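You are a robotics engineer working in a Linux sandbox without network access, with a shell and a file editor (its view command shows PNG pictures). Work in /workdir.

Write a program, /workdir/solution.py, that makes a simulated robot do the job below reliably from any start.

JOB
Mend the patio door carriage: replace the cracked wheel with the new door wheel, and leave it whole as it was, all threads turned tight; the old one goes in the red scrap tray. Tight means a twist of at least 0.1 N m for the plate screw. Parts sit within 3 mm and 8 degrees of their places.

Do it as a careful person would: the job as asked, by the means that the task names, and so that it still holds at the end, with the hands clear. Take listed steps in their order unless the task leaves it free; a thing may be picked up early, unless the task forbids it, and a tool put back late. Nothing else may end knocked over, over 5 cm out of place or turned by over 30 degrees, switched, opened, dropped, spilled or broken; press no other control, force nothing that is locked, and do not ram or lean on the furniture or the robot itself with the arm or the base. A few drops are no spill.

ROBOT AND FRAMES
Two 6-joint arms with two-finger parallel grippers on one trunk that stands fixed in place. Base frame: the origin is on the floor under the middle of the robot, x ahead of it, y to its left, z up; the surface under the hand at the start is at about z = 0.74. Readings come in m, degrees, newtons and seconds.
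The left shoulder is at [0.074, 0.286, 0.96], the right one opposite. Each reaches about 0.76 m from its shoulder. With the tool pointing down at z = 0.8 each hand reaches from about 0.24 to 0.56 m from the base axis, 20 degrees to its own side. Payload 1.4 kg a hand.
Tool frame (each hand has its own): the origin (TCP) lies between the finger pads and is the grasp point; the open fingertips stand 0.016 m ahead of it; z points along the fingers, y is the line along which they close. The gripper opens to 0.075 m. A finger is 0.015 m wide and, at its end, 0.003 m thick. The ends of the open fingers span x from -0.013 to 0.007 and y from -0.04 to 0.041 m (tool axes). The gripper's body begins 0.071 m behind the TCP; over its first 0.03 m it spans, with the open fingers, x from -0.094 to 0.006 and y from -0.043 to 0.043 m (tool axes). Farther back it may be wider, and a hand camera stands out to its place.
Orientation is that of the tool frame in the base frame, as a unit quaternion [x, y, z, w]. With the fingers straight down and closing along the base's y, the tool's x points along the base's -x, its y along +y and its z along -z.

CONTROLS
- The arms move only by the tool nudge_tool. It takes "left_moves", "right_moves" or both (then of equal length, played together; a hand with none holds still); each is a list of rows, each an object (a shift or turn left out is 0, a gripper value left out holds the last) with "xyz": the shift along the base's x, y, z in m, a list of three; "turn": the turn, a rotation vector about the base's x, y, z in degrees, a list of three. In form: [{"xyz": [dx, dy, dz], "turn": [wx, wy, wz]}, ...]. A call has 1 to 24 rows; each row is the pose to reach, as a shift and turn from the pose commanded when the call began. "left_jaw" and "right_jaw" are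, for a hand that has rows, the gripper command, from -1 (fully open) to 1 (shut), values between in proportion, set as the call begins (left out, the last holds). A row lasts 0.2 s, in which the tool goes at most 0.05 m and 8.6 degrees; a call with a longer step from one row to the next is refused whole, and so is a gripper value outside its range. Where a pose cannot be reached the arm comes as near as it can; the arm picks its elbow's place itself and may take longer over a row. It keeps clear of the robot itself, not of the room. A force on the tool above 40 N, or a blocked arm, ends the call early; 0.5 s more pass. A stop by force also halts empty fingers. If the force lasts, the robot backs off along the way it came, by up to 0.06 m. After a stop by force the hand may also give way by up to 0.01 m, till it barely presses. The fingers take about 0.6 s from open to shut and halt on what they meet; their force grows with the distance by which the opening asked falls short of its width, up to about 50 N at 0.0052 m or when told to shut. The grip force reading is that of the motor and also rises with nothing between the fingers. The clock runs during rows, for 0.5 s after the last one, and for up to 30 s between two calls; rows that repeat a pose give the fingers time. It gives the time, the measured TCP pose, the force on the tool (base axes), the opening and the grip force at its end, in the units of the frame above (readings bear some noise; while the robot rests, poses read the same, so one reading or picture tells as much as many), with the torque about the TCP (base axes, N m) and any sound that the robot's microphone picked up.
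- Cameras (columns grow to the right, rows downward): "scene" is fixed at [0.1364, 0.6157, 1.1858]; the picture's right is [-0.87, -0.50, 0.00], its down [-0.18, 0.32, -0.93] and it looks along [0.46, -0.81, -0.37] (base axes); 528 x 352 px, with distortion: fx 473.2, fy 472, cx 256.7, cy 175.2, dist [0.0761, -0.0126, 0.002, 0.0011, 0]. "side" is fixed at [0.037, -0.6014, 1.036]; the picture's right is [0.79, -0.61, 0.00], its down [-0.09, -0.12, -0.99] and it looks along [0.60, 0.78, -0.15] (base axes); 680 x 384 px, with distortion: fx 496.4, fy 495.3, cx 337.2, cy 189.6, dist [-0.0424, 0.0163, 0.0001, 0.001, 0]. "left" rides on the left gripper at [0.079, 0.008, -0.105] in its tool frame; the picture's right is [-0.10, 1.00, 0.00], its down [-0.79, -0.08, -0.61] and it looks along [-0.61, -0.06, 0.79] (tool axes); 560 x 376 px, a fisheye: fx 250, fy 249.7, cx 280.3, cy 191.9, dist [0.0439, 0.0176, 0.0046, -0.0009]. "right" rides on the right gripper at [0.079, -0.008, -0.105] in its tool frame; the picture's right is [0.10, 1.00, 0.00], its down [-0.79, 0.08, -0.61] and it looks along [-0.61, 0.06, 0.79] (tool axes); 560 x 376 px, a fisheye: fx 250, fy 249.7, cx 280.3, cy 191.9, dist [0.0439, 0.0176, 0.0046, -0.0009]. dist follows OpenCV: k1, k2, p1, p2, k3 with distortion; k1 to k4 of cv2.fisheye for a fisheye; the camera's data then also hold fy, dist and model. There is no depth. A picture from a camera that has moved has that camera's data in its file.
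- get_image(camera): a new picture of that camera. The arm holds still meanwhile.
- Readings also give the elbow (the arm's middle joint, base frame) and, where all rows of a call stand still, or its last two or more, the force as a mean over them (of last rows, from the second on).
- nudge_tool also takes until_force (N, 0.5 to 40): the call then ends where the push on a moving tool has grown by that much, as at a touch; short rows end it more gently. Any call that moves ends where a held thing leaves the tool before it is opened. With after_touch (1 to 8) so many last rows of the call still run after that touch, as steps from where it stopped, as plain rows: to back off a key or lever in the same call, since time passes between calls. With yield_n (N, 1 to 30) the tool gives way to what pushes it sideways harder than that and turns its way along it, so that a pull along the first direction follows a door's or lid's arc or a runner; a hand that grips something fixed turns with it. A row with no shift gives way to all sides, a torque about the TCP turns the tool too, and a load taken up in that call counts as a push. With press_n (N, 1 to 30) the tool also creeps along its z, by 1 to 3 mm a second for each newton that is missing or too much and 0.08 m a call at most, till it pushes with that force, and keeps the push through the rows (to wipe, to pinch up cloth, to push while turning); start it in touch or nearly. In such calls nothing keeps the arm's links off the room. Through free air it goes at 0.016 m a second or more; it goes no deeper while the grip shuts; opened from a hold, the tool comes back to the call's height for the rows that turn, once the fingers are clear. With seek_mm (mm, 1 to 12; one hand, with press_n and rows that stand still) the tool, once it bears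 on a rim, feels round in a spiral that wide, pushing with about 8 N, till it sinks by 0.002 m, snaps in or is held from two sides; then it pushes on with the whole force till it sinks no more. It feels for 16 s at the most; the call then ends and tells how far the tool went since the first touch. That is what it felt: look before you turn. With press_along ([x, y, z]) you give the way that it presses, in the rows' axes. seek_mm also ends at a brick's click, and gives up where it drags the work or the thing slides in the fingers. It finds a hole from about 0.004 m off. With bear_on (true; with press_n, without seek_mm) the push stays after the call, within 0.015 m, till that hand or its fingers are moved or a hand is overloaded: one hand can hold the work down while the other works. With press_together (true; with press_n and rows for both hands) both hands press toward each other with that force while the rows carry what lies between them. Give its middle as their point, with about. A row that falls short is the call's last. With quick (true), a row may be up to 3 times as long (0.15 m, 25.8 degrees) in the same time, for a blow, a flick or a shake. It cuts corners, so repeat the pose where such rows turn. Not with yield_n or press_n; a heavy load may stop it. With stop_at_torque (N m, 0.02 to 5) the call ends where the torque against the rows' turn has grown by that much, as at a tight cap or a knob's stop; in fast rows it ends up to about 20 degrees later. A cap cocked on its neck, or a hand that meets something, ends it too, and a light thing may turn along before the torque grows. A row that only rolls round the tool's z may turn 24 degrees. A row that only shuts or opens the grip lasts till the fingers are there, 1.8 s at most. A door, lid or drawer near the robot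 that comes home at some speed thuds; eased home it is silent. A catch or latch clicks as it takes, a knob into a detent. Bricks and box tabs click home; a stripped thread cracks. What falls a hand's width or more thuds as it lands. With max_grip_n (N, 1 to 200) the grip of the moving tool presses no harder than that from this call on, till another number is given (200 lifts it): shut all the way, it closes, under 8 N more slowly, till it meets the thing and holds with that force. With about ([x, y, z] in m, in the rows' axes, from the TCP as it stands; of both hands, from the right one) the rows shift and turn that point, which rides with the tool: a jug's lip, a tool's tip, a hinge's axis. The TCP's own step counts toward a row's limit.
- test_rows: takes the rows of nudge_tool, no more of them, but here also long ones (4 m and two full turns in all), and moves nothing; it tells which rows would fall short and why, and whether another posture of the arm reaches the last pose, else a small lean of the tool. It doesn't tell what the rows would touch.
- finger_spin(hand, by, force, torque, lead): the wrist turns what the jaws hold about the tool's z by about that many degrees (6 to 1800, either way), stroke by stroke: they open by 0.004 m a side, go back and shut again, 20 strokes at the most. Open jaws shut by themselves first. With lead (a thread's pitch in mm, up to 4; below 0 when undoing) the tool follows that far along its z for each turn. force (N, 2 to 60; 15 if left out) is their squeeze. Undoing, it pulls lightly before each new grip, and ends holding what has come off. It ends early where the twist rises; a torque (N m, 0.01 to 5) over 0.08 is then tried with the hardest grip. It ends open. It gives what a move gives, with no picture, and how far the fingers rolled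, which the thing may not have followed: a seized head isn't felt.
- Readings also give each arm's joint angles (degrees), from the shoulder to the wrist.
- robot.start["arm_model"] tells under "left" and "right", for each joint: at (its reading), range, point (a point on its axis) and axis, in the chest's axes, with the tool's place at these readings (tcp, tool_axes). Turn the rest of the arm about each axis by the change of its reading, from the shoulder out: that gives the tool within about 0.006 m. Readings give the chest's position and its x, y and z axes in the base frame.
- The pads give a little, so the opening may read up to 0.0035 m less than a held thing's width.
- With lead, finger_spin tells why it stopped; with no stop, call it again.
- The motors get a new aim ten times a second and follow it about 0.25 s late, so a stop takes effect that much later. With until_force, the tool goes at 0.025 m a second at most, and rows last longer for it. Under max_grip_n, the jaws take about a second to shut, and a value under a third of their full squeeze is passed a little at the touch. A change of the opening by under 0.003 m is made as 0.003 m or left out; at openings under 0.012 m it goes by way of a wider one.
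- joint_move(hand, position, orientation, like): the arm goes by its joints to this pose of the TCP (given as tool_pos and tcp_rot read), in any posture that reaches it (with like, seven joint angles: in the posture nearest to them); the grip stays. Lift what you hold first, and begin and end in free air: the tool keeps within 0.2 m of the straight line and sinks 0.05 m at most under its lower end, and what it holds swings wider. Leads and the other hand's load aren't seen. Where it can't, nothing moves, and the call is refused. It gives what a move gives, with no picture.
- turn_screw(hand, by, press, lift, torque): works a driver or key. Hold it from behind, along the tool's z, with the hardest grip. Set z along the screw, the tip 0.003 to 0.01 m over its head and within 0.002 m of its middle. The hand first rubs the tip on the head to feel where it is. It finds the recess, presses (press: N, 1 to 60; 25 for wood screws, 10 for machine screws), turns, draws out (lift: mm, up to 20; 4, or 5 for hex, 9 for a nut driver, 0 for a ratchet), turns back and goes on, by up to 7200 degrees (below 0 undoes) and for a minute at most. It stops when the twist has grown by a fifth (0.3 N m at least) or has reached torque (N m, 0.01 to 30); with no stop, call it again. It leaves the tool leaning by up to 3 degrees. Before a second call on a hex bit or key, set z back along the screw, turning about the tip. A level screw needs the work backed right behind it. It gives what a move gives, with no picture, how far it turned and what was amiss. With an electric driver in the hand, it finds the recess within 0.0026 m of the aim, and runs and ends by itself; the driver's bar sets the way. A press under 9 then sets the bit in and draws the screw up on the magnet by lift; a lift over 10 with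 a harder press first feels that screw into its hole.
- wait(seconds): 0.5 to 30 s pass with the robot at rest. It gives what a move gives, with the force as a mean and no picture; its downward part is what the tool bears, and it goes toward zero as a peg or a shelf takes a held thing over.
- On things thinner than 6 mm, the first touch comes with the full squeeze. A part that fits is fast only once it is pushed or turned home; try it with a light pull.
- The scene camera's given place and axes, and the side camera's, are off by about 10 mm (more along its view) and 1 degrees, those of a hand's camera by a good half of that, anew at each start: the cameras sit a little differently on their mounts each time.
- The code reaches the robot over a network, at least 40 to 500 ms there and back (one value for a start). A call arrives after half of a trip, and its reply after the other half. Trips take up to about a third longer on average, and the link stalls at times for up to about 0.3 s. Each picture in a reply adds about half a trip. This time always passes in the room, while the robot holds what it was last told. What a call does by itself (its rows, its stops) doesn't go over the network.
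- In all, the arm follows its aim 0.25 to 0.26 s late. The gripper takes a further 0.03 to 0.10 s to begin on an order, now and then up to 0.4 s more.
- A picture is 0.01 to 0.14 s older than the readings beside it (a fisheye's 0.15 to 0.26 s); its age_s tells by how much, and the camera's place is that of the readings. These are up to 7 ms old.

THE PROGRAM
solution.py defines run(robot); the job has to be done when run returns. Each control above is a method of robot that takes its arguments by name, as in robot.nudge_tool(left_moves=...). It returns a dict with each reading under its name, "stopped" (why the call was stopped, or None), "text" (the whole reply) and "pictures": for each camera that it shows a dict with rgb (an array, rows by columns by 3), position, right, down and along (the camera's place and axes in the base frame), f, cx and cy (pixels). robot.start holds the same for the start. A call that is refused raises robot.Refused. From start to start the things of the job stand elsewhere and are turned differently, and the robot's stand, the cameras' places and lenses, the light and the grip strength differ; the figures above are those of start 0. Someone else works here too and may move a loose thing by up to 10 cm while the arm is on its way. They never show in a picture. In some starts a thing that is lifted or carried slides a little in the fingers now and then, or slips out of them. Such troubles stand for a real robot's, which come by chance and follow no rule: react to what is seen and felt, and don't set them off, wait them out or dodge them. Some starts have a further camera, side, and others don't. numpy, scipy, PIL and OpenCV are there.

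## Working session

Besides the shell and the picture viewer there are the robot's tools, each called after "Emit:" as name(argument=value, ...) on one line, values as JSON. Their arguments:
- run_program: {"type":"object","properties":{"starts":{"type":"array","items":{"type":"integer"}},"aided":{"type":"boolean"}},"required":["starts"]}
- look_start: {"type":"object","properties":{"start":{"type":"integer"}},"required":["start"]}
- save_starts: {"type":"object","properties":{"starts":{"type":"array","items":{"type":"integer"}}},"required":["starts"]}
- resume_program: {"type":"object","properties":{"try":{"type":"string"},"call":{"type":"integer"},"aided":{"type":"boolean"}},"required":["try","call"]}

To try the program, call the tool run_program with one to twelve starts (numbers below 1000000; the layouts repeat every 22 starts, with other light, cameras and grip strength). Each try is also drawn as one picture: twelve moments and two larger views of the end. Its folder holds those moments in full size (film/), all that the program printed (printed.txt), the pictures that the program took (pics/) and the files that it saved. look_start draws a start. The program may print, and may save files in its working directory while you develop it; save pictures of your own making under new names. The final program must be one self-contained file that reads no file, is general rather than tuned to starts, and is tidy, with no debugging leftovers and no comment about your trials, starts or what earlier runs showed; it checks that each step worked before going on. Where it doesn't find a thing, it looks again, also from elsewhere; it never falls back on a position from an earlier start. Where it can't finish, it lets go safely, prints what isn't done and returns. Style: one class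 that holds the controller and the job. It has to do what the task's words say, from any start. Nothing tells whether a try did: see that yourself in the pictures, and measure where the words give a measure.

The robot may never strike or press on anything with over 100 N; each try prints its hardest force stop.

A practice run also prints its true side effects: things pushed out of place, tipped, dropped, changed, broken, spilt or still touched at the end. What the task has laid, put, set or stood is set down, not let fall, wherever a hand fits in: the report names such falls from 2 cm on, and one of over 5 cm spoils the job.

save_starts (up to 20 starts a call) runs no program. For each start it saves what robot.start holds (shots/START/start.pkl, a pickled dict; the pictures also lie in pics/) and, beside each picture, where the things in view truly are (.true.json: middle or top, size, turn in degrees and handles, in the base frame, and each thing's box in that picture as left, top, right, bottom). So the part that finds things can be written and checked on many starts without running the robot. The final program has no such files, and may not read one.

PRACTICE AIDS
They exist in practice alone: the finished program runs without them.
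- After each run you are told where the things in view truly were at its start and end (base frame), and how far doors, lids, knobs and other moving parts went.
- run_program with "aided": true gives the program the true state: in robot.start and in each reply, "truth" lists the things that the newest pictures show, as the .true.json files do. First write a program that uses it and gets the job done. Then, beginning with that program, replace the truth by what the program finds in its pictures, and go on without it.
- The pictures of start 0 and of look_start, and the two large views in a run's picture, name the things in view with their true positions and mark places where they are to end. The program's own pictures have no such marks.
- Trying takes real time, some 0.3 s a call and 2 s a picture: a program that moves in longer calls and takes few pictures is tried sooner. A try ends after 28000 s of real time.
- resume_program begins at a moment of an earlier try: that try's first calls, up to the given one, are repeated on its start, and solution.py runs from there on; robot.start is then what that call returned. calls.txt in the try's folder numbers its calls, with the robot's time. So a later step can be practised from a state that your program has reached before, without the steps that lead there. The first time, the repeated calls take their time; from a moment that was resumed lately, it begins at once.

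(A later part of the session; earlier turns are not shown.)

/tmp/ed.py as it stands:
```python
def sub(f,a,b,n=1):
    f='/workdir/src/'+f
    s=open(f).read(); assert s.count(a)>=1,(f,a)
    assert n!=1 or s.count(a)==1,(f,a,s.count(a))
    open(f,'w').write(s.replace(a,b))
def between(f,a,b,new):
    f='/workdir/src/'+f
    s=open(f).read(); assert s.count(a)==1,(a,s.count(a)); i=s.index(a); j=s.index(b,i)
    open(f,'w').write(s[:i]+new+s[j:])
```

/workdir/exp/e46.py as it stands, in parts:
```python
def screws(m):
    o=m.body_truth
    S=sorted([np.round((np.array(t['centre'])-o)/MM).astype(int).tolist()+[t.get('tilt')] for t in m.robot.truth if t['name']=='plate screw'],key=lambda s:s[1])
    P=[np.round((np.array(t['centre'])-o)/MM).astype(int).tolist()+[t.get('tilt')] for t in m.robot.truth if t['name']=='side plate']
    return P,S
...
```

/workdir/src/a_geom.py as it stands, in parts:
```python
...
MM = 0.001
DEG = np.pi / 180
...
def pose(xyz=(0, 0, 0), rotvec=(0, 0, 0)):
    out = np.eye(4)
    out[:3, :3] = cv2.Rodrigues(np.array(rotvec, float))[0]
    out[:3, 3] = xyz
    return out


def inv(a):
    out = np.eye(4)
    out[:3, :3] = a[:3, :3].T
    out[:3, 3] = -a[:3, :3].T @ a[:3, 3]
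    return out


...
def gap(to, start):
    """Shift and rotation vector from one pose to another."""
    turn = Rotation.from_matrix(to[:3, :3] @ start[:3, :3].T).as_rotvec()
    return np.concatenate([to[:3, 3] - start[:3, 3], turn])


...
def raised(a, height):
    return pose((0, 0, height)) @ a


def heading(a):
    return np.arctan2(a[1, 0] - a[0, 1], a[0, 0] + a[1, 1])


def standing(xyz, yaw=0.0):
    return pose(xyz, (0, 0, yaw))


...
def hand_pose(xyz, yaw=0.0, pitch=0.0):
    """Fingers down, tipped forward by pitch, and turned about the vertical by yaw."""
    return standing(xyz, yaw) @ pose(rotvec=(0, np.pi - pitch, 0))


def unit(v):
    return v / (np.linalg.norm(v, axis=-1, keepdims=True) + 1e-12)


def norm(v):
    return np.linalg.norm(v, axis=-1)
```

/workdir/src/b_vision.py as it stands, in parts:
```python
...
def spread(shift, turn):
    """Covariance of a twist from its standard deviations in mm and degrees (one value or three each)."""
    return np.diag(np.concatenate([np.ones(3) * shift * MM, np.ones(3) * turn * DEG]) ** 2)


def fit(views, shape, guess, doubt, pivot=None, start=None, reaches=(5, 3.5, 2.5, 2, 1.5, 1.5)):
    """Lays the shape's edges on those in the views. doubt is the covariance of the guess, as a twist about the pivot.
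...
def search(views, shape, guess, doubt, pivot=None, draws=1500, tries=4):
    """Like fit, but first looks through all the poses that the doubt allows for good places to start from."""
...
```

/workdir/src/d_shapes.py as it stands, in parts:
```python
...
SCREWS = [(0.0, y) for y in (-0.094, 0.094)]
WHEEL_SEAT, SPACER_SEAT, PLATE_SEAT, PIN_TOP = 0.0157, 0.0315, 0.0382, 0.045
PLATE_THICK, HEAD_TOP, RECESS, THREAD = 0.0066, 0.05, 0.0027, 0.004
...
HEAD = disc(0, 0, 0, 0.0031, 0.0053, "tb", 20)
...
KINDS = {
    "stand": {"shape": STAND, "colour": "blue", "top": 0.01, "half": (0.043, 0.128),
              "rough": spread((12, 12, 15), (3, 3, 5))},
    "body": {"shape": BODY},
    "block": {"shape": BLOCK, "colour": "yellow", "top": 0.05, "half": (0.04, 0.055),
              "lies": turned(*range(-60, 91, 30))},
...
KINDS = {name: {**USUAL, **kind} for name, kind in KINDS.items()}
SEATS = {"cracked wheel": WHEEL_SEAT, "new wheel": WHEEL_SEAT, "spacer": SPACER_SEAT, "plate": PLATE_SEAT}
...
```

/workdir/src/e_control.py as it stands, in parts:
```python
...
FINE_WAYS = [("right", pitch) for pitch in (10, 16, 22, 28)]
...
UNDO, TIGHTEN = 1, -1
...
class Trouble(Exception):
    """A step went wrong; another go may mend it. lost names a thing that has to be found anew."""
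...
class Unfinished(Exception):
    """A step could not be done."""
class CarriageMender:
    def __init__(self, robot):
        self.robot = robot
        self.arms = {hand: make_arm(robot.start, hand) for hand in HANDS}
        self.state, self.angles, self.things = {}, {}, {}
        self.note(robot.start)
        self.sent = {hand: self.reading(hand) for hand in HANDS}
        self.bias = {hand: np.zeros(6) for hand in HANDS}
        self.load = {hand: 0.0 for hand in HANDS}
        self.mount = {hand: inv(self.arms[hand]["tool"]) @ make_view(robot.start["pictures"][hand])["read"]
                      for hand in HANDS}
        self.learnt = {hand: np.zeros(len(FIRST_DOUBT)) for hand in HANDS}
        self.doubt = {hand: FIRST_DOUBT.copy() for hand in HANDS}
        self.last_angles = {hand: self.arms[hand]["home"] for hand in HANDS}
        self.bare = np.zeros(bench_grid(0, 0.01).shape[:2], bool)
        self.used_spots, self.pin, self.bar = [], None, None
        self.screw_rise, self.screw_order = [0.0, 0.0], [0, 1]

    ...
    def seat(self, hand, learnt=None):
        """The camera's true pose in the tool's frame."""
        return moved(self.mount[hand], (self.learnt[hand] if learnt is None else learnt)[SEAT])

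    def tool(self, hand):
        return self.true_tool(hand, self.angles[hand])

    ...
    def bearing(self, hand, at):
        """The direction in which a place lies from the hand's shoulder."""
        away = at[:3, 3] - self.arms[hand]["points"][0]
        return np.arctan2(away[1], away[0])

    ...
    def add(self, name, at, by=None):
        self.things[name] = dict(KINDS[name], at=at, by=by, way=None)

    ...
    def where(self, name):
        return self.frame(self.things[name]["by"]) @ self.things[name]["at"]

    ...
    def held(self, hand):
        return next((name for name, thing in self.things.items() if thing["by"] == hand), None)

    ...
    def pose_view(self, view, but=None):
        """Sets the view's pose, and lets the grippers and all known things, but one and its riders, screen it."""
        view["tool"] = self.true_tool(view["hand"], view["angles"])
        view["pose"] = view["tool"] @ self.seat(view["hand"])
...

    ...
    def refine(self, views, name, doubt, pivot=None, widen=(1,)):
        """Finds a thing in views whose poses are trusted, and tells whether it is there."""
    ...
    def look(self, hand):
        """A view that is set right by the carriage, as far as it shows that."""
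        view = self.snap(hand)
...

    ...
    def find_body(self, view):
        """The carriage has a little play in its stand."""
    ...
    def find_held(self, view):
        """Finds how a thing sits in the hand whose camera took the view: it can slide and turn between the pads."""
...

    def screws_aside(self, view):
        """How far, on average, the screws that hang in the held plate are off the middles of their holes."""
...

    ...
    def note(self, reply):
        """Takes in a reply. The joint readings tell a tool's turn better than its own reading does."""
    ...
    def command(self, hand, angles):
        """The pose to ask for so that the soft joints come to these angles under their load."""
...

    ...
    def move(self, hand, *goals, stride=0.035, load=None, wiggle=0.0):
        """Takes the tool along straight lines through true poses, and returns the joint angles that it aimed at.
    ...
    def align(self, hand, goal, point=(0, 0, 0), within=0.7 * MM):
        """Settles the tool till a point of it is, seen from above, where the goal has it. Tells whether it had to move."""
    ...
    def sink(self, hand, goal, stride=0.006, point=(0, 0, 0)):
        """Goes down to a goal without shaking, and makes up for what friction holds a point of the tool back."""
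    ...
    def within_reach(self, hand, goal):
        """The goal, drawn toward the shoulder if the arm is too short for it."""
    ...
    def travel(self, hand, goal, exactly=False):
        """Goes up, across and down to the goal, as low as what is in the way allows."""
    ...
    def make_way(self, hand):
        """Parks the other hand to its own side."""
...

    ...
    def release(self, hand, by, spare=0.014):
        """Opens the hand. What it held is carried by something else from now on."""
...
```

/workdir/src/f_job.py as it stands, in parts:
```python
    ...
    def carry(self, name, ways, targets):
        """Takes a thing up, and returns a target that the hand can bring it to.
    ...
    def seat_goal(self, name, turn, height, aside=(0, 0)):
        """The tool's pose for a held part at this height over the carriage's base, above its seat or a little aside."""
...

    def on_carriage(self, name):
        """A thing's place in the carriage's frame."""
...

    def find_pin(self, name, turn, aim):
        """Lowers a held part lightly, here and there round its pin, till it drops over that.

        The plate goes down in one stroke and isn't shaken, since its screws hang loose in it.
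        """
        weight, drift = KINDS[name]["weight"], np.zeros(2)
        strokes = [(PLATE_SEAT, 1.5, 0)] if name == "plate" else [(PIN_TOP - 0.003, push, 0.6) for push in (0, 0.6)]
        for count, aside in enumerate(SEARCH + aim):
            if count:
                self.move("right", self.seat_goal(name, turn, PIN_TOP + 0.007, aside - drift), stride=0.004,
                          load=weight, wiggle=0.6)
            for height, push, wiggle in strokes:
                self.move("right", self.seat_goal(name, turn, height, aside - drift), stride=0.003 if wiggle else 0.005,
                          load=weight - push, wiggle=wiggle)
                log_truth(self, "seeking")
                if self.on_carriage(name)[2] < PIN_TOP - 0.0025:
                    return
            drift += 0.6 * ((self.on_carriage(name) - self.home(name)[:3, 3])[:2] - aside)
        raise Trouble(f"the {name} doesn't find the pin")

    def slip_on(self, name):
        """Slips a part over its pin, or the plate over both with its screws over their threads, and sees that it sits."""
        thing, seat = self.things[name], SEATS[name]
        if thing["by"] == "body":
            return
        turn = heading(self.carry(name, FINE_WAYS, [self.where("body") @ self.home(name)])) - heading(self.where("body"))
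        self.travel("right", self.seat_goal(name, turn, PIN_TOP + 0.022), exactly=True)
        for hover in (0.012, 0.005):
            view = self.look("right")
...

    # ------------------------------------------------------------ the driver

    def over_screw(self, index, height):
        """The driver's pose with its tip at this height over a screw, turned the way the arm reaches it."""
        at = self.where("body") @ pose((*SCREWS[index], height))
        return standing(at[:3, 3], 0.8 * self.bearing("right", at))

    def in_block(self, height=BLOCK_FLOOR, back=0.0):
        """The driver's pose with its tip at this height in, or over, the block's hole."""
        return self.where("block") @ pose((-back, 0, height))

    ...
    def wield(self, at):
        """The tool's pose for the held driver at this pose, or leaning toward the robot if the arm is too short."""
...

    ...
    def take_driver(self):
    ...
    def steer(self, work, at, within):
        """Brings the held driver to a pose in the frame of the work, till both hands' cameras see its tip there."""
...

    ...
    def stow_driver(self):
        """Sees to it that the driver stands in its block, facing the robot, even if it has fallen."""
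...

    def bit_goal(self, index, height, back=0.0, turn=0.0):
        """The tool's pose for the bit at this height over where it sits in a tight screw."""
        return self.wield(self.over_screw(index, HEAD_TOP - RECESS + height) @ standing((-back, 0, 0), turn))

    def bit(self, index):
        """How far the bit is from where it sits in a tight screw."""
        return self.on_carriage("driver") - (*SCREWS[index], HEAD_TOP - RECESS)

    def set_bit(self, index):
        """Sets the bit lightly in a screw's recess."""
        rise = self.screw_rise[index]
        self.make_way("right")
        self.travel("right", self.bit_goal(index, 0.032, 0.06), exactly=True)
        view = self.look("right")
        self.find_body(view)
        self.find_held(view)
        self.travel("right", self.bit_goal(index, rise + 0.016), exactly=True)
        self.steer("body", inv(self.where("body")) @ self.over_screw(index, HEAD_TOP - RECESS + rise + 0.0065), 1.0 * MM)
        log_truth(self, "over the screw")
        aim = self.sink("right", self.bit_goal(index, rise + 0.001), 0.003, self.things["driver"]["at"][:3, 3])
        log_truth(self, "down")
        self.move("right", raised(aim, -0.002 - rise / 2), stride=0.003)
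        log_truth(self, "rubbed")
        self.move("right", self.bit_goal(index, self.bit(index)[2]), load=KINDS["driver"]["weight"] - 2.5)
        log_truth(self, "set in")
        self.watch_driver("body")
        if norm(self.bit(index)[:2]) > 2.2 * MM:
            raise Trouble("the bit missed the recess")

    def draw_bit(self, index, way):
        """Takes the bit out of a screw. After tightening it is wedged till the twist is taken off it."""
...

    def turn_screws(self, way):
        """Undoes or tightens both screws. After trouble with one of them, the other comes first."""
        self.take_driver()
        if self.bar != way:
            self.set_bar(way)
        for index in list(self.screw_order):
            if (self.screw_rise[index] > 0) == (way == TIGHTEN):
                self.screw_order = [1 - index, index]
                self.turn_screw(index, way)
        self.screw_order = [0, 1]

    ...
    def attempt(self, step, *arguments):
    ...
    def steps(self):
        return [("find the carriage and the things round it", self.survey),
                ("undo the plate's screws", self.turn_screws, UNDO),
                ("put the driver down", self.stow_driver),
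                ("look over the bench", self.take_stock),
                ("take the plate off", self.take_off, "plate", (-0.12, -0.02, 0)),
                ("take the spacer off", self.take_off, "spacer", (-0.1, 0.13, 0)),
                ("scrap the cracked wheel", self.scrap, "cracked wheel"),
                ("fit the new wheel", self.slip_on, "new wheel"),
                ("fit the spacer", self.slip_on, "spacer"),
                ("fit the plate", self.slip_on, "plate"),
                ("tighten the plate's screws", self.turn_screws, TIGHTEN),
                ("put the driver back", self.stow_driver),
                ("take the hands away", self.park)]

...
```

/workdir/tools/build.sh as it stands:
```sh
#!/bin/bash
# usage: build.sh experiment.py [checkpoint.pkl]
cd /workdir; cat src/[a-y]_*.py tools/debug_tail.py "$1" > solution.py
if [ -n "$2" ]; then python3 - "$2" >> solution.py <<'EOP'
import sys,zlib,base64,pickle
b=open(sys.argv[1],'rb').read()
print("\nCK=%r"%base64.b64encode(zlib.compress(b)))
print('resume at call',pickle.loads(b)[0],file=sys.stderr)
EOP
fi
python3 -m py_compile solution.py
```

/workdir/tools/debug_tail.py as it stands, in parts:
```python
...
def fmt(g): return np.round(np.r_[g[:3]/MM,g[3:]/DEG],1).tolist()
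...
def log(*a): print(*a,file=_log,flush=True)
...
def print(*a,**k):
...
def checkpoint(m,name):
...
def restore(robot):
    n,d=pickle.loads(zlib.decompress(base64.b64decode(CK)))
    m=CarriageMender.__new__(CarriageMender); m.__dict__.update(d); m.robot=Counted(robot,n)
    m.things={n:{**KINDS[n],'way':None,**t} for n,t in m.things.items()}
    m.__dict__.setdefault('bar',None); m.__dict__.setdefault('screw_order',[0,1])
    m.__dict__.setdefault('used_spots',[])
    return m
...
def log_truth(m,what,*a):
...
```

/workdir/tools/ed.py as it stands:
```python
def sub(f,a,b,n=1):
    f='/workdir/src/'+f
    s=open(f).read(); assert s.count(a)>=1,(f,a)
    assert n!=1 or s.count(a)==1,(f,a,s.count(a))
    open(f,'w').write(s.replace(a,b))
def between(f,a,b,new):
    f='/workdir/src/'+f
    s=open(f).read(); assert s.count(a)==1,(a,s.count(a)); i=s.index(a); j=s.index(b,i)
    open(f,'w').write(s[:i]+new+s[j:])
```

```bash
cd /workdir; cp -r src /tmp/src_067; cat > /tmp/p1.py <<'EOF'
exec(open('/workdir/tools/ed.py').read())
sub('f_job.py','''        The plate goes down in one stroke and isn't shaken, since its screws hang loose in it.
        """
        weight, drift = KINDS[name]["weight"], np.zeros(2)
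        strokes = [(PLATE_SEAT, 1.5, 0)] if name == "plate" else [(PIN_TOP - 0.003, push, 0.6) for push in (0, 0.6)]
''','''        The plate isn't shaken, since its screws hang loose in it.
        """
        weight, drift = KINDS[name]["weight"], np.zeros(2)
        strokes = [(PLATE_SEAT + 0.002, 1, 0), (PLATE_SEAT, 1.5, 0)] if name == "plate" else [
            (PIN_TOP - 0.003, push, 0.6) for push in (0, 0.6)]
''')
between('f_job.py','    def slip_on(self, name):','    # ------------------------------------------------------------ the driver','''    def push_home(self, name, turn):
        """Pushes a held part down its pin, harder and harder, till it is on its seat."""
        for push, wiggle in ((1.5, 0), (3, 0.3), (6, 0.4), (12, 0.4)):
            self.move("right", self.seat_goal(name, turn, SEATS[name]), stride=0.005, load=KINDS[name]["weight"] - push,
                      wiggle=wiggle)
            log_truth(self, "pushed", self.state["right_wrist_force"])
            if self.on_carriage(name)[2] < SEATS[name] + 0.7 * MM:
                return
        if self.on_carriage(name)[2] > SEATS[name] + 2.5 * MM:
            raise Trouble(f"the {name} doesn't go down over the pin")

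    def slip_on(self, name):
        """Slips a part over its pin, or the plate over both with its screws over their threads, and sees that it sits.

        The plate sinks home by its own weight: a push would topple a screw that has missed its thread and props it.
        """
        thing, plate = self.things[name], name == "plate"
        if thing["by"] == "body":
            return
        turn = heading(self.carry(name, FINE_WAYS, [self.where("body") @ self.home(name)])) - heading(self.where("body"))
        self.travel("right", self.seat_goal(name, turn, PIN_TOP + 0.022), exactly=True)
        for hover in (0.012, 0.005):
            view = self.look("right")
            self.find_body(view)
            self.find_held(view)
            aim = -self.screws_aside(view) if plate else np.zeros(2)
            self.align("right", self.seat_goal(name, turn, PIN_TOP + hover, aim), thing["at"][:3, 3], hover / 6)
        log_truth(self, "over the pin")
        self.find_pin(name, turn, aim)
        if not plate:
            self.push_home(name, turn)
        goal = self.tool("right") if plate else self.seat_goal(name, turn, SEATS[name])
        self.move("right", goal, load=0.0)
        log_truth(self, "unloaded")
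        self.release("right", "body", 0.012)
        thing["at"] = self.home(name)
        self.move("right", raised(goal, 0.05), stride=0.008)
        view = self.look("right")
        self.find_body(view)
        seen = self.refine([view], name, spread(1.0, 1.0))
        log_truth(self, "seated " + name, fmt(gap(thing["at"], self.home(name))))
        if not seen or norm(gap(thing["at"], self.home(name))[:3]) > (4 if plate else 2) * MM:
            raise Trouble(f"the {name} doesn't sit on its seat", name)
        thing["at"] = self.home(name)

''')
sub('f_job.py','''        at = self.where("body") @ pose((*SCREWS[index], height))''','''        at = self.where("body") @ pose((*self.screws[index], height))''')
sub('f_job.py','''(*SCREWS[index], HEAD_TOP - RECESS)''','''(*self.screws[index], HEAD_TOP - RECESS)''')
sub('f_job.py','''    def turn_screws(self, way):''','''    def stray_screws(self):
        """Looks along the plate. Returns, for the loose screws that stand beside their threads, how far off they are."""
        self.make_way("right")
        views, strays = [], {}
        for y in (0, 0.08, -0.08):
            goal = self.where("body") @ hand_pose((-0.01, y, 0.088), 15 * DEG, 15 * DEG)
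            self.travel("right", self.within_reach("right", goal))
            views.append(self.look("right"))
            self.pose_view(views[-1], "plate")
        for index in np.flatnonzero(self.screw_rise):
            home = self.where("body") @ pose((*SCREWS[index], PLATE_SEAT + PLATE_THICK + THREAD))
            near = [views[0], views[2 - index]]
            there = fit(near, HEAD, home, spread(0.5, 0.01), reaches=(1.5, 1.5))
            found = search(near, HEAD, raised(home, 0.001), spread((4, 4, 0.3), 0.01))
            aside = (inv(home) @ found["at"])[:2, 3]
            log_truth(self, "stray?", index, round(there["share"], 2), round(found["share"], 2), np.round(aside / MM, 1))
            if norm(aside) > 2.7 * MM and found["share"] > there["share"] + 0.12:
                strays[index] = aside
        return strays

    def drag_screw(self, index, aside):
        """Sets the bit in a stray screw and draws it sideways, harder and harder, till it is over its thread."""
        toward = -unit(aside)
        try:
            self.screws[index] = SCREWS[index] + aside
            self.set_bit(index)
            for beyond in np.arange(1, 14, 2) * MM:
                self.screws[index] = SCREWS[index] + beyond * toward
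                self.move("right", self.bit_goal(index, self.bit(index)[2]), stride=0.002, load=KINDS["driver"]["weight"] - 3)
                log_truth(self, "dragged", beyond)
                if self.bit(index)[:2] @ toward + beyond > 0.8 * MM:
                    break
        finally:
            self.screws[index] = SCREWS[index]
        self.draw_bit(index, UNDO)

    def right_screws(self):
        """Sees to it that the loose screws stand in their threads."""
        for _ in range(4):
            if self.things["driver"]["by"] != "block":
                self.stow_driver()
            strays = self.stray_screws()
            if not strays:
                return
            self.take_driver()
            for index, aside in strays.items():
                self.drag_screw(index, aside)
        raise Unfinished("a screw stands beside its thread")

    def turn_screws(self, way):''')
sub('f_job.py','''                ("tighten the plate's screws",''','''                ("stand the screws in their threads", self.right_screws),
                ("tighten the plate's screws",''')
sub('e_control.py','''        self.screw_rise, self.screw_order = [0.0, 0.0], [0, 1]''','''        self.screws, self.screw_rise, self.screw_order = np.array(SCREWS), [0.0, 0.0], [0, 1]''')
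EOF
python3 /tmp/p1.py; sed -i "s/    m.__dict__.setdefault('used_spots',\[\])$/    m.__dict__.setdefault('used_spots',[]); m.__dict__.setdefault('screws',np.array(SCREWS))/" tools/debug_tail.py; grep -n "setdefault" tools/debug_tail.py; cat exp/full.py; cat tools/show.sh
cat > exp/e47.py <<'EOF'
def run(robot):
    m=restore(robot); m.note(robot.start); m.sent['right']=m.command('right',m.angles['right'])
    try:
        if m.held('right')=='plate':
            m.look('right'); log_truth(m,'start')
            here=m.tool('right')
            m.move('right',here,load=0.0); log_truth(m,'unloaded')
            m.release('right','body',0.012); m.things['plate']['at']=m.home('plate')
            m.move('right',raised(here,0.05),stride=0.008)
            view=m.look('right'); m.find_body(view); seen=m.refine([view],'plate',spread(1.0,1.0))
            log_truth(m,'seated plate',fmt(gap(m.things['plate']['at'],m.home('plate')))); m.things['plate']['at']=m.home('plate')
        m.attempt(m.right_screws)
        checkpoint(m,'righted')
    except Exception: print(traceback.format_exc()[-600:])
EOF
cat > tools/sc.py <<'EOF'
import sys,re,glob,ast
ds=sys.argv[1:] or [sorted(glob.glob('/workdir/runs/*'))[-1]]
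for d in ds:
    L=open(d+'/log.txt').read().split('\n'); on=not any(l.startswith('##### 0') for l in L); print(d)
    for i,l in enumerate(L):
        if l.startswith('##### 9 '): on=True
        if l.startswith('##### 11'): on=False
        if on and l.startswith('PRINT'): print(l[:150])
        if on and l.startswith('>> ') and not re.match('>> (watched|stowed|at the|lifted|down|rubbed)',l):
            t=L[i+1]
            s=sorted([ast.literal_eval(a)+[int(b)] for a,b in re.findall(r'e screw (\[[^]]*\]) (\d+)',t)],key=lambda x:x[1])
            p=[ast.literal_eval(a)+[int(b)] for a,b in re.findall(r'e plate (\[[^]]*\]) (\d+)',t)]
            b=re.findall(r'r shaft (\[[^]]*\])',t) if 'driver@' in l else ''
            print((l[3:75].strip()+' | '+str(p)+str(s)+str(b)).replace(', ',','))
EOF
tools/build.sh exp/e47.py runs/083_start64/ck_clear.pkl
```

```text
31:    m.__dict__.setdefault('bar',None); m.__dict__.setdefault('screw_order',[0,1])
32:    m.__dict__.setdefault('used_spots',[]); m.__dict__.setdefault('screws',np.array(SCREWS))
def run(robot):
    develop(robot,None,LAST)
LAST=16
#!/bin/bash
# usage: show.sh run [from-step] [keep-regex for truth]: compact log
python3 - "$@" <<'EOP'
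import sys,re,os
run=sys.argv[1]; step=sys.argv[2] if len(sys.argv)>2 else None; keep=sys.argv[3] if len(sys.argv)>3 else None
import glob
f=glob.glob(f'/workdir/runs/{run}*/log.txt')[0]
on=step is None
out=[]
for l in open(f):
    l=l.rstrip()
    if l.startswith(f'##### {step} '): on=True
    if not on or re.match(r'snap|travel|body',l): continue
    if l.startswith('      T '):
        if keep: out[-1]+='  T '+' | '.join(p for p in l[8:].split(' | ') if re.search(keep,p))
        continue
    out.append(re.sub(r'^ +',' ',l))
for l in out: print(l[:int(os.environ.get('W',240))])
EOPresume at call 307
```

Emit:
resume_program(try="runs/083_start64", call=307, aided=true)

```text
start 64: the program ran to its end; ended at 826 s after 78 calls; force stops 0; side effects: none; picture: runs/084_start64/film.png
truly, at the start (base frame, m): door wheel middle [0.513, 0.181, 0.748], turned -84.0 degrees; door wheel middle [0.484, -0.04, 0.764], turned -90.0 degrees; side plate middle [0.49, 0.0, 0.788], turned -90.0 degrees; plate screw middle [0.49, 0.094, 0.782], turned -90.0 degrees; plate screw middle [0.49, -0.094, 0.782], turned -90.0 degrees; cracked wheel middle [0.484, 0.04, 0.764], turned -90.0 degrees; red scrap tray top [0.606, 0.066, 0.744], turned 90.0 degrees; electric cross screwdriver middle [0.558, -0.268, 0.899], turned -81.0 degrees; carriage body middle [0.49, 0.0, 0.767], turned -90.0 degrees; way bar (green end pushed in: it drives in; red: o middle [0.553, -0.268, 0.848], slid to 0.005 (shut -0.005, open 0.005); electric cross screwdriver shaft middle [0.558, -0.268, 0.795], turned to -0.0 degrees (shut 0.0, open 360.0); tool block middle [0.559, -0.268, 0.775], turned -81.0 degrees; scrap tray middle [0.606, 0.066, 0.754], turned 0.0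 degrees
truly, at the end (base frame, m): door wheel middle [0.485, 0.04, 0.764], turned -146.0 degrees; spacer ring middle [0.485, 0.039, 0.775], turned -92.0 degrees; door wheel middle [0.484, -0.041, 0.764], turned -90.0 degrees; spacer ring middle [0.484, -0.041, 0.775], turned -90.0 degrees; side plate middle [0.49, -0.001, 0.788], turned -91.0 degrees; plate screw middle [0.49, 0.094, 0.786], turned 82.0 degrees; plate screw middle [0.49, -0.094, 0.786], turned 13.0 degrees; cracked wheel middle [0.608, 0.064, 0.752], turned -143.0 degrees; red scrap tray top [0.606, 0.066, 0.744], turned 90.0 degrees; carriage body middle [0.49, 0.0, 0.767], turned -90.0 degrees; electric cross screwdriver shaft middle [0.557, -0.267, 0.795], turned to 10196.3 degrees (shut 0.0, open 360.0); way bar (green end pushed in: it drives in; red: o middle [0.563, -0.266, 0.848], slid to -0.005 (shut -0.005, open 0.005); scrap tray middle [0.606, 0.066, 0.754], turned 0.0 degrees; tool block middle [0.556, -0.268, 0.775], turned -81.0 degrees; electric cross screwdriver middle [0.559, -0.267, 0.899], turned -81.0 degrees; leaflet middle [0.794, -0.073, 0.873], turned -91.0 degrees
truly, parts that move: way bar (green end pushed in: it drives in; red: o slides from -5 (shut) to 5 (open) mm: 5 at the start, -5 to 5 on the way, -5 at the end; electric cross screwdriver shaft turns from 0 (shut) to 360 (open) degrees: -0 at the start, -0 to 10196.3 on the way, 10196.3 at the end
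```

```bash
cd /workdir; python3 tools/sc.py
```

```text
/workdir/runs/084_start64
stray? 0 0.49 0.51 [-1.3 -0.3] | [[0,0,50,1]][[0,-94,46,0],[3,90,47,4]]
stray? 1 0.37 0.53 [ 1.  -3.3] | [[0,0,50,1]][[0,-94,46,0],[3,90,47,4]]
over the screw  driver@[1.5,90.1,58.2] | [[0,0,50,1]][[0,-94,46,0],[3,90,47,4]]['[3,91,60]']
set in  driver@[1.0,91.2,51.5] | [[0,0,50,1]][[0,-94,46,0],[3,91,47,5]]['[3,91,52]']
dragged 0.001  driver@[0.4,92.0,51.2] | [[0,0,50,1]][[0,-94,46,0],[3,91,47,5]]['[3,91,52]']
dragged 0.003  driver@[0.5,91.5,51.6] | [[0,0,49,1]][[0,-94,46,0],[3,90,47,2]]['[2,90,53]']
dragged 0.005  driver@[0.2,91.3,51.3] | [[0,0,49,1]][[0,-94,46,0],[2,90,47,1]]['[2,90,53]']
dragged 0.007  driver@[-2.0,93.3,50.4] | [[0,-1,48,0]][[0,-94,46,0],[0,94,46,0]]['[0,94,52]']
dragged 0.009000000000000001  driver@[-2.1,93.3,49.9] | [[0,-1,48,0]][[0,-94,46,0],[0,94,46,0]]['[0,94,52]']
dragged 0.011  driver@[-2.4,93.6,49.7] | [[0,-1,48,0]][[0,-94,46,0],[0,94,46,0]]['[0,94,52]']
dragged 0.013000000000000001  driver@[-2.5,93.6,49.8] | [[0,-1,48,0]][[0,-94,46,0],[0,94,46,0]]['[0,94,52]']
drawn 0 [0.0,-0.01,0.01] [-1.2,-0.7,-3.2]  driver@[1.6,93.6,59.6] | [[0,-1,48,0]][[0,-94,46,0],[0,94,46,0]]['[2,96,62]']
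stray? 0 0.5 0.54 [-0.8  0.2] | [[0,-1,48,0]][[0,-94,46,0],[0,94,46,0]]
stray? 1 0.44 0.44 [-1.3 -0.7] | [[0,-1,48,0]][[0,-94,46,0],[0,94,46,0]]
```

```bash
cd /workdir; ls runs/0{31_start11,31_start16,34_start4,39_start40,39_start41,58_start47,31_start7}/ck_1* ; tools/build.sh exp/e47.py runs/073_start64/ck_c336.pkl
```

```text
runs/031_start11/ck_10.pkl
runs/031_start11/ck_11.pkl
runs/031_start11/ck_12.pkl
runs/031_start11/ck_13.pkl
runs/031_start11/ck_14.pkl
runs/031_start11/ck_15.pkl
runs/031_start16/ck_10.pkl
runs/031_start16/ck_11.pkl
runs/031_start16/ck_12.pkl
runs/031_start16/ck_13.pkl
runs/031_start16/ck_14.pkl
runs/031_start16/ck_15.pkl
runs/031_start7/ck_10.pkl
runs/031_start7/ck_11.pkl
runs/031_start7/ck_12.pkl
runs/031_start7/ck_13.pkl
runs/031_start7/ck_14.pkl
runs/031_start7/ck_15.pkl
runs/034_start4/ck_10.pkl
runs/034_start4/ck_11.pkl
runs/034_start4/ck_12.pkl
runs/034_start4/ck_13.pkl
runs/039_start40/ck_10.pkl
runs/039_start41/ck_10.pkl
runs/039_start41/ck_11.pkl
runs/039_start41/ck_12.pkl
runs/039_start41/ck_13.pkl
runs/058_start47/ck_10.pklresume at call 336
```

Emit:
resume_program(try="runs/073_start64", call=336, aided=true)

```text
start 64: the program ran to its end; ended at 861 s after 74 calls; force stops 0; side effects: none; picture: runs/085_start64/film.png
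truly, at the start (base frame, m): door wheel middle [0.513, 0.181, 0.748], turned -84.0 degrees; door wheel middle [0.484, -0.04, 0.764], turned -90.0 degrees; side plate middle [0.49, 0.0, 0.788], turned -90.0 degrees; plate screw middle [0.49, 0.094, 0.782], turned -90.0 degrees; plate screw middle [0.49, -0.094, 0.782], turned -90.0 degrees; cracked wheel middle [0.484, 0.04, 0.764], turned -90.0 degrees; red scrap tray top [0.606, 0.066, 0.744], turned 90.0 degrees; electric cross screwdriver middle [0.558, -0.268, 0.899], turned -81.0 degrees; carriage body middle [0.49, 0.0, 0.767], turned -90.0 degrees; way bar (green end pushed in: it drives in; red: o middle [0.553, -0.268, 0.848], slid to 0.005 (shut -0.005, open 0.005); electric cross screwdriver shaft middle [0.558, -0.268, 0.795], turned to -0.0 degrees (shut 0.0, open 360.0); tool block middle [0.559, -0.268, 0.775], turned -81.0 degrees; scrap tray middle [0.606, 0.066, 0.754], turned 0.0 degrees
truly, at the end (base frame, m): door wheel middle [0.485, 0.04, 0.764], turned -146.0 degrees; spacer ring middle [0.484, 0.04, 0.775], turned -77.0 degrees; door wheel middle [0.484, -0.04, 0.764], turned -89.0 degrees; spacer ring middle [0.484, -0.04, 0.775], turned -86.0 degrees; side plate middle [0.49, -0.001, 0.788], turned -90.0 degrees; plate screw middle [0.49, 0.094, 0.786], turned 58.0 degrees; plate screw middle [0.49, -0.094, 0.786], turned 53.0 degrees; cracked wheel middle [0.608, 0.064, 0.752], turned -143.0 degrees; red scrap tray top [0.606, 0.066, 0.744], turned 90.0 degrees; carriage body middle [0.49, 0.0, 0.767], turned -90.0 degrees; scrap tray middle [0.606, 0.066, 0.754], turned 0.0 degrees; electric cross screwdriver shaft middle [0.558, -0.268, 0.795], turned to 10196.3 degrees (shut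 0.0, open 360.0); way bar (green end pushed in: it drives in; red: o middle [0.564, -0.268, 0.848], slid to -0.005 (shut -0.005, open 0.005); tool block middle [0.557, -0.268, 0.775], turned -81.0 degrees; electric cross screwdriver middle [0.561, -0.27, 0.899], turned -81.0 degrees; leaflet middle [0.794, -0.073, 0.873], turned -91.0 degrees
truly, parts that move: way bar (green end pushed in: it drives in; red: o slides from -5 (shut) to 5 (open) mm: 5 at the start, -5 to 5 on the way, -5 at the end; electric cross screwdriver shaft turns from 0 (shut) to 360 (open) degrees: -0 at the start, -0 to 10196.3 on the way, 10196.3 at the end
Trying again: the bit missed the recess.
```

```bash
cd /workdir; python3 tools/sc.py; tools/build.sh exp/e47.py runs/069_start64/ck_c341.pkl
```

```text
/workdir/runs/085_start64
start  plate@[0.4,-0.7,41.3] | [[0,-1,50,1]][[0,-94,46,0],[-6,96,47,2]]
unloaded  plate@[-0.1,-0.8,41.0] | [[0,-1,50,1]][[0,-94,46,0],[-6,96,47,1]]
seated plate [-0.2,-0.1,0.6,-0.1,-0.6,-0.1] | [[0,-1,48,0]][[0,-94,46,0],[-6,96,47,0]]
stray? 0 0.5 0.47 [-1.2 -0.1] | [[0,-1,48,0]][[0,-94,46,0],[-5,96,47,4]]
stray? 1 0.14 0.51 [-3.1  3.9] | [[0,-1,48,0]][[0,-94,46,0],[-5,96,47,4]]
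over the screw  driver@[-3.7,98.5,58.5] | [[0,-1,48,0]][[0,-94,46,0],[-5,96,47,4]]['[-3,98,59]']
set in  driver@[-8.8,96.9,44.5] | [[0,-1,48,0]][[0,-94,46,0],[0,94,46,0]]['[-7,98,46]']
PRINT Trying again: the bit missed the recess.
stray? 0 0.46 0.45 [-0.6 -0.3] | [[0,-1,48,0]][[0,-94,46,0],[0,94,46,0]]
stray? 1 0.51 0.49 [-0.5 -0.4] | [[0,-1,48,0]][[0,-94,46,0],[0,94,46,0]]
resume at call 341
```

Emit:
resume_program(try="runs/069_start64", call=341, aided=true)

```text
start 64: the program ran to its end; ended at 1037 s after 151 calls; force stops 0; side effects: none; picture: runs/086_start64/film.png
truly, at the start (base frame, m): door wheel middle [0.513, 0.181, 0.748], turned -84.0 degrees; door wheel middle [0.484, -0.04, 0.764], turned -90.0 degrees; side plate middle [0.49, 0.0, 0.788], turned -90.0 degrees; plate screw middle [0.49, 0.094, 0.782], turned -90.0 degrees; plate screw middle [0.49, -0.094, 0.782], turned -90.0 degrees; cracked wheel middle [0.484, 0.04, 0.764], turned -90.0 degrees; red scrap tray top [0.606, 0.066, 0.744], turned 90.0 degrees; electric cross screwdriver middle [0.558, -0.268, 0.899], turned -81.0 degrees; carriage body middle [0.49, 0.0, 0.767], turned -90.0 degrees; way bar (green end pushed in: it drives in; red: o middle [0.553, -0.268, 0.848], slid to 0.005 (shut -0.005, open 0.005); electric cross screwdriver shaft middle [0.558, -0.268, 0.795], turned to -0.0 degrees (shut 0.0, open 360.0); tool block middle [0.559, -0.268, 0.775], turned -81.0 degrees; scrap tray middle [0.606, 0.066, 0.754], turned 0.0 degrees
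truly, at the end (base frame, m): door wheel middle [0.484, 0.04, 0.764], turned -146.0 degrees; spacer ring middle [0.483, 0.039, 0.775], turned -91.0 degrees; door wheel middle [0.484, -0.04, 0.764], turned -90.0 degrees; spacer ring middle [0.484, -0.04, 0.775], turned -90.0 degrees; side plate middle [0.49, -0.001, 0.788], turned -89.0 degrees; plate screw middle [0.49, 0.094, 0.786], turned -172.0 degrees; plate screw middle [0.49, -0.094, 0.786], turned 29.0 degrees; cracked wheel middle [0.608, 0.064, 0.752], turned -143.0 degrees; red scrap tray top [0.606, 0.066, 0.744], turned 90.0 degrees; carriage body middle [0.49, 0.0, 0.767], turned -90.0 degrees; scrap tray middle [0.606, 0.066, 0.754], turned 0.0 degrees; way bar (green end pushed in: it drives in; red: o middle [0.564, -0.266, 0.848], slid to -0.005 (shut -0.005, open 0.005); electric cross screwdriver shaft middle [0.558, -0.268, 0.795], turned to 10196.3 degrees (shut 0.0, open 360.0); tool block middle [0.557, -0.268, 0.775], turned -81.0 degrees; electric cross screwdriver middle [0.56, -0.267, 0.899], turned -81.0 degrees; leaflet middle [0.794, -0.073, 0.873], turned -91.0 degrees
truly, parts that move: way bar (green end pushed in: it drives in; red: o slides from -5 (shut) to 5 (open) mm: 5 at the start, -5 to 5 on the way, -5 at the end; electric cross screwdriver shaft turns from 0 (shut) to 360 (open) degrees: -0 at the start, -0 to 10196.3 on the way, 10196.3 at the end
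Trying again: the bit missed the recess.
```

```bash
cd /workdir; python3 tools/sc.py
```

```text
/workdir/runs/086_start64
start  plate@[0.2,0.8,41.8] | [[0,0,51,1]][[0,-94,46,0],[5,98,47,1]]
unloaded  plate@[0.1,0.3,40.2] | [[0,0,50,1]][[0,-94,46,0],[5,98,47,1]]
seated plate [-0.1,0.1,0.3,0.1,-0.6,0.2] | [[0,0,48,0]][[0,-94,46,0],[9,98,47,1]]
stray? 0 0.5 0.47 [-1.3 -0.4] | [[0,0,48,0]][[0,-94,46,0],[10,98,47,1]]
stray? 1 0.29 0.52 [6.6 4. ] | [[0,0,48,0]][[0,-94,46,0],[10,98,47,1]]
over the screw  driver@[7.4,97.7,58.9] | [[0,0,48,0]][[0,-94,46,0],[6,98,49,1]]['[7,99,59]']
set in  driver@[8.0,98.9,45.0] | [[-1,0,48,0]][[0,-94,46,0],[3,97,49,1]]['[11,102,46]']
PRINT Trying again: the bit missed the recess.
stray? 0 0.52 0.52 [-1.   0.1] | [[-1,-1,48,0]][[0,-94,46,0],[2,97,49,1]]
stray? 1 0.2 0.36 [7.1 8.9] | [[-1,-1,48,0]][[0,-94,46,0],[2,97,49,1]]
over the screw  driver@[7.5,102.5,55.9] | [[-1,-1,48,0]][[0,-94,46,0],[2,97,49,1]]['[8,103,57]']
set in  driver@[5.6,102.9,45.3] | [[-1,-1,48,0]][[0,-94,46,0],[2,97,49,1]]['[7,104,46]']
dragged 0.001  driver@[4.0,98.9,43.8] | [[0,-1,48,0]][[0,-94,46,0],[0,94,46,0]]['[4,101,46]']
dragged 0.003  driver@[4.0,99.3,43.9] | [[0,-1,48,0]][[0,-94,46,0],[0,94,46,0]]['[4,101,46]']
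dragged 0.005  driver@[3.7,98.9,43.6] | [[0,-1,48,0]][[0,-94,46,0],[0,94,46,0]]['[4,101,46]']
dragged 0.007  driver@[3.6,98.6,43.9] | [[0,-1,48,0]][[0,-94,46,0],[0,94,46,0]]['[4,101,46]']
dragged 0.009000000000000001  driver@[3.9,98.8,44.3] | [[0,-1,48,0]][[0,-94,46,0],[0,94,46,0]]['[4,101,46]']
dragged 0.011  driver@[4.0,98.6,43.8] | [[0,-1,48,0]][[0,-94,46,0],[-1,94,46,0]]['[4,101,46]']
dragged 0.013000000000000001  driver@[3.8,98.6,43.8] | [[0,-1,48,0]][[0,-94,46,0],[0,94,46,0]]['[4,101,46]']
drawn 0 [-0.04,0.0,0.02] [2.8,1.7,-2.7]  driver@[-1.2,95.8,51.9] | [[0,-1,48,0]][[0,-94,46,0],[0,94,46,0]]['[0,97,54]']
stray? 0 0.53 0.51 [-0.8  0.3] | [[0,-1,48,0]][[0,-94,46,0],[0,94,46,0]]
stray? 1 0.48 0.45 [-1.2 -0.6] | [[0,-1,48,0]][[0,-94,46,0],[0,94,46,0]]
```

```bash
cd /workdir; cat > /tmp/p2.py <<'EOF'
exec(open('/workdir/tools/ed.py').read())
between('f_job.py','    def over_screw(self, index, height):','    def in_block(','''    def over_screw(self, index, height, aside=(0, 0)):
        """The driver's pose with its tip at this height over a screw, or beside it, turned the way the arm reaches it."""
        at = self.where("body") @ pose((*np.add(SCREWS[index], aside), height))
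        return standing(at[:3, 3], 0.8 * self.bearing("right", at))

''')
between('f_job.py','    def bit_goal(self, index','        log_truth(self, "over the screw")','''    def bit_goal(self, index, height, back=0.0, turn=0.0, aside=(0, 0)):
        """The tool's pose for the bit at this height over where it sits in a tight screw."""
        return self.wield(self.over_screw(index, HEAD_TOP - RECESS + height, aside) @ standing((-back, 0, 0), turn))

    def bit(self, index):
        """How far the bit is from where it sits in a tight screw."""
        return self.on_carriage("driver") - (*SCREWS[index], HEAD_TOP - RECESS)

    def bring_bit(self, index, height, aside=(0, 0)):
        """Brings the bit to this height over a screw, or beside it."""
        self.make_way("right")
        self.travel("right", self.bit_goal(index, 0.032, 0.06), exactly=True)
        view = self.look("right")
        self.find_body(view)
        self.find_held(view)
        self.travel("right", self.bit_goal(index, height + 0.0095, aside=aside), exactly=True)
        self.steer("body", inv(self.where("body")) @ self.over_screw(index, HEAD_TOP - RECESS + height, aside), 1.0 * MM)

    def set_bit(self, index):
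        """Sets the bit lightly in a screw's recess."""
        rise = self.screw_rise[index]
        self.bring_bit(index, rise + 0.0065)
''')
between('f_job.py','    def drag_screw(self, index, aside):','    def turn_screws(self, way):','''    def push_screw(self, index, aside, beyond):
        """Sets the bit down behind a stray screw's head and pushes that over to its thread, aiming this far beyond."""
        behind = aside + 0.012 * unit(aside)
        self.bring_bit(index, THREAD + 0.009, behind)
        log_truth(self, "behind the screw")
        self.sink("right", self.bit_goal(index, -0.001, aside=behind), 0.003, self.things["driver"]["at"][:3, 3])
        log_truth(self, "sunk")
        self.move("right", self.bit_goal(index, -0.001, aside=(0.008 - beyond) * unit(aside)), stride=0.002)
        log_truth(self, "shoved")
        self.move("right", *(self.bit_goal(index, height, aside=behind) for height in (0.001, 0.03)), stride=0.005)
        log_truth(self, "away")

    def right_screws(self):
        """Sees to it that the loose screws stand in their threads."""
        for beyond in (0.009, 0.012, 0.015, 0.015, None):
            if self.things["driver"]["by"] != "block":
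                self.stow_driver()
            strays = self.stray_screws()
            if not strays:
                return
            if beyond:
                self.take_driver()
                for index, aside in strays.items():
                    self.push_screw(index, aside, beyond)
        raise Unfinished("a screw stands beside its thread")

''')
sub('f_job.py','spread((4, 4, 0.3), 0.01))','spread((4, 4, 0.7), 0.01))')
sub('e_control.py','''        self.screws, self.screw_rise, self.screw_order = np.array(SCREWS), [0.0, 0.0], [0, 1]''','''        self.screw_rise, self.screw_order = [0.0, 0.0], [0, 1]''')
EOF
python3 /tmp/p2.py; grep -n "self.screws\b" src/*.py; tools/build.sh exp/e47.py runs/077_start64/ck_c305.pkl
```

```text
resume at call 305
```

Emit:
resume_program(try="runs/077_start64", call=305, aided=true)

```text
start 64: the program ran to its end; ended at 940 s after 123 calls; force stops 0; side effects: none; picture: runs/087_start64/film.png
truly, at the start (base frame, m): door wheel middle [0.513, 0.181, 0.748], turned -84.0 degrees; door wheel middle [0.484, -0.04, 0.764], turned -90.0 degrees; side plate middle [0.49, 0.0, 0.788], turned -90.0 degrees; plate screw middle [0.49, 0.094, 0.782], turned -90.0 degrees; plate screw middle [0.49, -0.094, 0.782], turned -90.0 degrees; cracked wheel middle [0.484, 0.04, 0.764], turned -90.0 degrees; red scrap tray top [0.606, 0.066, 0.744], turned 90.0 degrees; electric cross screwdriver middle [0.558, -0.268, 0.899], turned -81.0 degrees; carriage body middle [0.49, 0.0, 0.767], turned -90.0 degrees; way bar (green end pushed in: it drives in; red: o middle [0.553, -0.268, 0.848], slid to 0.005 (shut -0.005, open 0.005); electric cross screwdriver shaft middle [0.558, -0.268, 0.795], turned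 to -0.0 degrees (shut 0.0, open 360.0); tool block middle [0.559, -0.268, 0.775], turned -81.0 degrees; scrap tray middle [0.606, 0.066, 0.754], turned 0.0 degrees
truly, at the end (base frame, m): door wheel middle [0.484, 0.04, 0.764], turned -146.0 degrees; spacer ring middle [0.483, 0.039, 0.775], turned -91.0 degrees; door wheel middle [0.484, -0.04, 0.764], turned -90.0 degrees; spacer ring middle [0.484, -0.04, 0.775], turned -90.0 degrees; side plate middle [0.49, -0.001, 0.788], turned -91.0 degrees; plate screw middle [0.49, 0.094, 0.786], turned 104.0 degrees; plate screw middle [0.49, -0.094, 0.786], turned 3.0 degrees; cracked wheel middle [0.608, 0.064, 0.752], turned -143.0 degrees; red scrap tray top [0.606, 0.066, 0.744], turned 90.0 degrees; carriage body middle [0.49, 0.0, 0.767], turned -90.0 degrees; scrap tray middle [0.606, 0.066, 0.754], turned 0.0 degrees; way bar (green end pushed in: it drives in; red: o middle [0.564, -0.267, 0.848], slid to -0.005 (shut -0.005, open 0.005); electric cross screwdriver shaft middle [0.558, -0.268, 0.795], turned to 10196.3 degrees (shut 0.0, open 360.0); tool block middle [0.557, -0.268, 0.775], turned -81.0 degrees; electric cross screwdriver middle [0.56, -0.267, 0.899], turned -82.0 degrees; leaflet middle [0.794, -0.073, 0.873], turned -91.0 degrees
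truly, parts that move: way bar (green end pushed in: it drives in; red: o slides from -5 (shut) to 5 (open) mm: 5 at the start, -5 to 5 on the way, -5 at the end; electric cross screwdriver shaft turns from 0 (shut) to 360 (open) degrees: -0 at the start, -0 to 10196.3 on the way, 10196.3 at the end
```

```bash
cd /workdir; python3 tools/sc.py; tools/build.sh exp/e47.py runs/069_start64/ck_c341.pkl
```

```text
/workdir/runs/087_start64
start  plate@[-0.1,-0.2,42.3] | [[0,-1,51,1]][[5,-91,47,1],[0,94,46,0]]
unloaded  plate@[-0.2,-1.0,41.1] | [[0,-1,50,1]][[4,-91,47,1],[0,94,46,0]]
seated plate [-0.1,-0.0,0.4,-0.0,-0.4,0.0] | [[0,0,48,0]][[5,-91,47,0],[0,94,46,0]]
stray? 0 0.28 0.45 [4.8 3.6] | [[0,0,48,0]][[5,-91,47,0],[0,94,46,0]]
stray? 1 0.43 0.44 [-1.4 -1.4] | [[0,0,48,0]][[5,-91,47,0],[0,94,46,0]]
behind the screw  driver@[14.1,-83.3,62.2] | [[0,0,48,0]][[5,-91,47,0],[0,94,46,0]]['[15,-83,63]']
sunk  driver@[13.5,-82.3,45.4] | [[0,0,48,0]][[5,-91,47,0],[0,94,46,0]]['[15,-82,47]']
shoved  driver@[4.5,-86.5,47.2] | [[-1,-1,48,0]][[2,-92,47,1],[0,94,46,0]]['[6,-84,49]']
away  driver@[13.4,-81.8,75.2] | [[0,-1,48,0]][[1,-92,47,5],[0,94,46,0]]['[16,-81,77]']
stray? 0 0.22 0.45 [1.6 2.7] | [[0,-1,48,0]][[1,-92,47,5],[0,94,46,0]]
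stray? 1 0.44 0.48 [-1.6 -0.2] | [[0,-1,48,0]][[1,-92,47,5],[0,94,46,0]]
behind the screw  driver@[7.5,-80.7,61.6] | [[0,-1,48,0]][[1,-92,47,5],[0,94,46,0]]['[7,-81,62]']
sunk  driver@[8.5,-80.5,47.2] | [[0,-1,48,0]][[1,-92,47,5],[0,94,46,0]]['[9,-82,49]']
shoved  driver@[1.4,-89.3,48.4] | [[0,-1,48,0]][[0,-94,46,0],[0,94,46,0]]['[1,-88,50]']
away  driver@[6.7,-82.0,75.0] | [[0,-1,48,0]][[0,-94,46,0],[0,94,46,0]]['[7,-83,77]']
stray? 0 0.5 0.5 [-0.4 -0.1] | [[0,-1,48,0]][[0,-94,46,0],[0,94,46,0]]
stray? 1 0.47 0.48 [-1.6 -0.5] | [[0,-1,48,0]][[0,-94,46,0],[0,94,46,0]]
resume at call 341
```

Emit:
resume_program(try="runs/069_start64", call=341, aided=true)

```text
start 64: the program ran to its end; ended at 890 s after 76 calls; force stops 0; side effects: none; picture: runs/088_start64/film.png
truly, at the start (base frame, m): door wheel middle [0.513, 0.181, 0.748], turned -84.0 degrees; door wheel middle [0.484, -0.04, 0.764], turned -90.0 degrees; side plate middle [0.49, 0.0, 0.788], turned -90.0 degrees; plate screw middle [0.49, 0.094, 0.782], turned -90.0 degrees; plate screw middle [0.49, -0.094, 0.782], turned -90.0 degrees; cracked wheel middle [0.484, 0.04, 0.764], turned -90.0 degrees; red scrap tray top [0.606, 0.066, 0.744], turned 90.0 degrees; electric cross screwdriver middle [0.558, -0.268, 0.899], turned -81.0 degrees; carriage body middle [0.49, 0.0, 0.767], turned -90.0 degrees; way bar (green end pushed in: it drives in; red: o middle [0.553, -0.268, 0.848], slid to 0.005 (shut -0.005, open 0.005); electric cross screwdriver shaft middle [0.558, -0.268, 0.795], turned to -0.0 degrees (shut 0.0, open 360.0); tool block middle [0.559, -0.268, 0.775], turned -81.0 degrees; scrap tray middle [0.606, 0.066, 0.754], turned 0.0 degrees
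truly, at the end (base frame, m): door wheel middle [0.484, 0.04, 0.764], turned -146.0 degrees; door wheel middle [0.484, -0.04, 0.764], turned -90.0 degrees; side plate middle [0.49, 0.0, 0.788], turned -90.0 degrees; plate screw middle [0.49, 0.094, 0.786], turned 180.0 degrees; plate screw middle [0.49, -0.094, 0.786], turned 29.0 degrees; cracked wheel middle [0.608, 0.064, 0.752], turned -143.0 degrees; red scrap tray top [0.606, 0.066, 0.744], turned 90.0 degrees; carriage body middle [0.49, 0.0, 0.767], turned -90.0 degrees; way bar (green end pushed in: it drives in; red: o middle [0.564, -0.266, 0.848], slid to -0.005 (shut -0.005, open 0.005); electric cross screwdriver shaft middle [0.558, -0.268, 0.795], turned to 10196.3 degrees (shut 0.0, open 360.0); scrap tray middle [0.606, 0.066, 0.754], turned 0.0 degrees; tool block middle [0.557, -0.268, 0.775], turned -81.0 degrees; electric cross screwdriver middle [0.56, -0.267, 0.899], turned -82.0 degrees; leaflet middle [0.794, -0.073, 0.873], turned -91.0 degrees
truly, parts that move: way bar (green end pushed in: it drives in; red: o slides from -5 (shut) to 5 (open) mm: 5 at the start, -5 to 5 on the way, -5 at the end; electric cross screwdriver shaft turns from 0 (shut) to 360 (open) degrees: -0 at the start, -0 to 10196.3 on the way, 10196.3 at the end
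```

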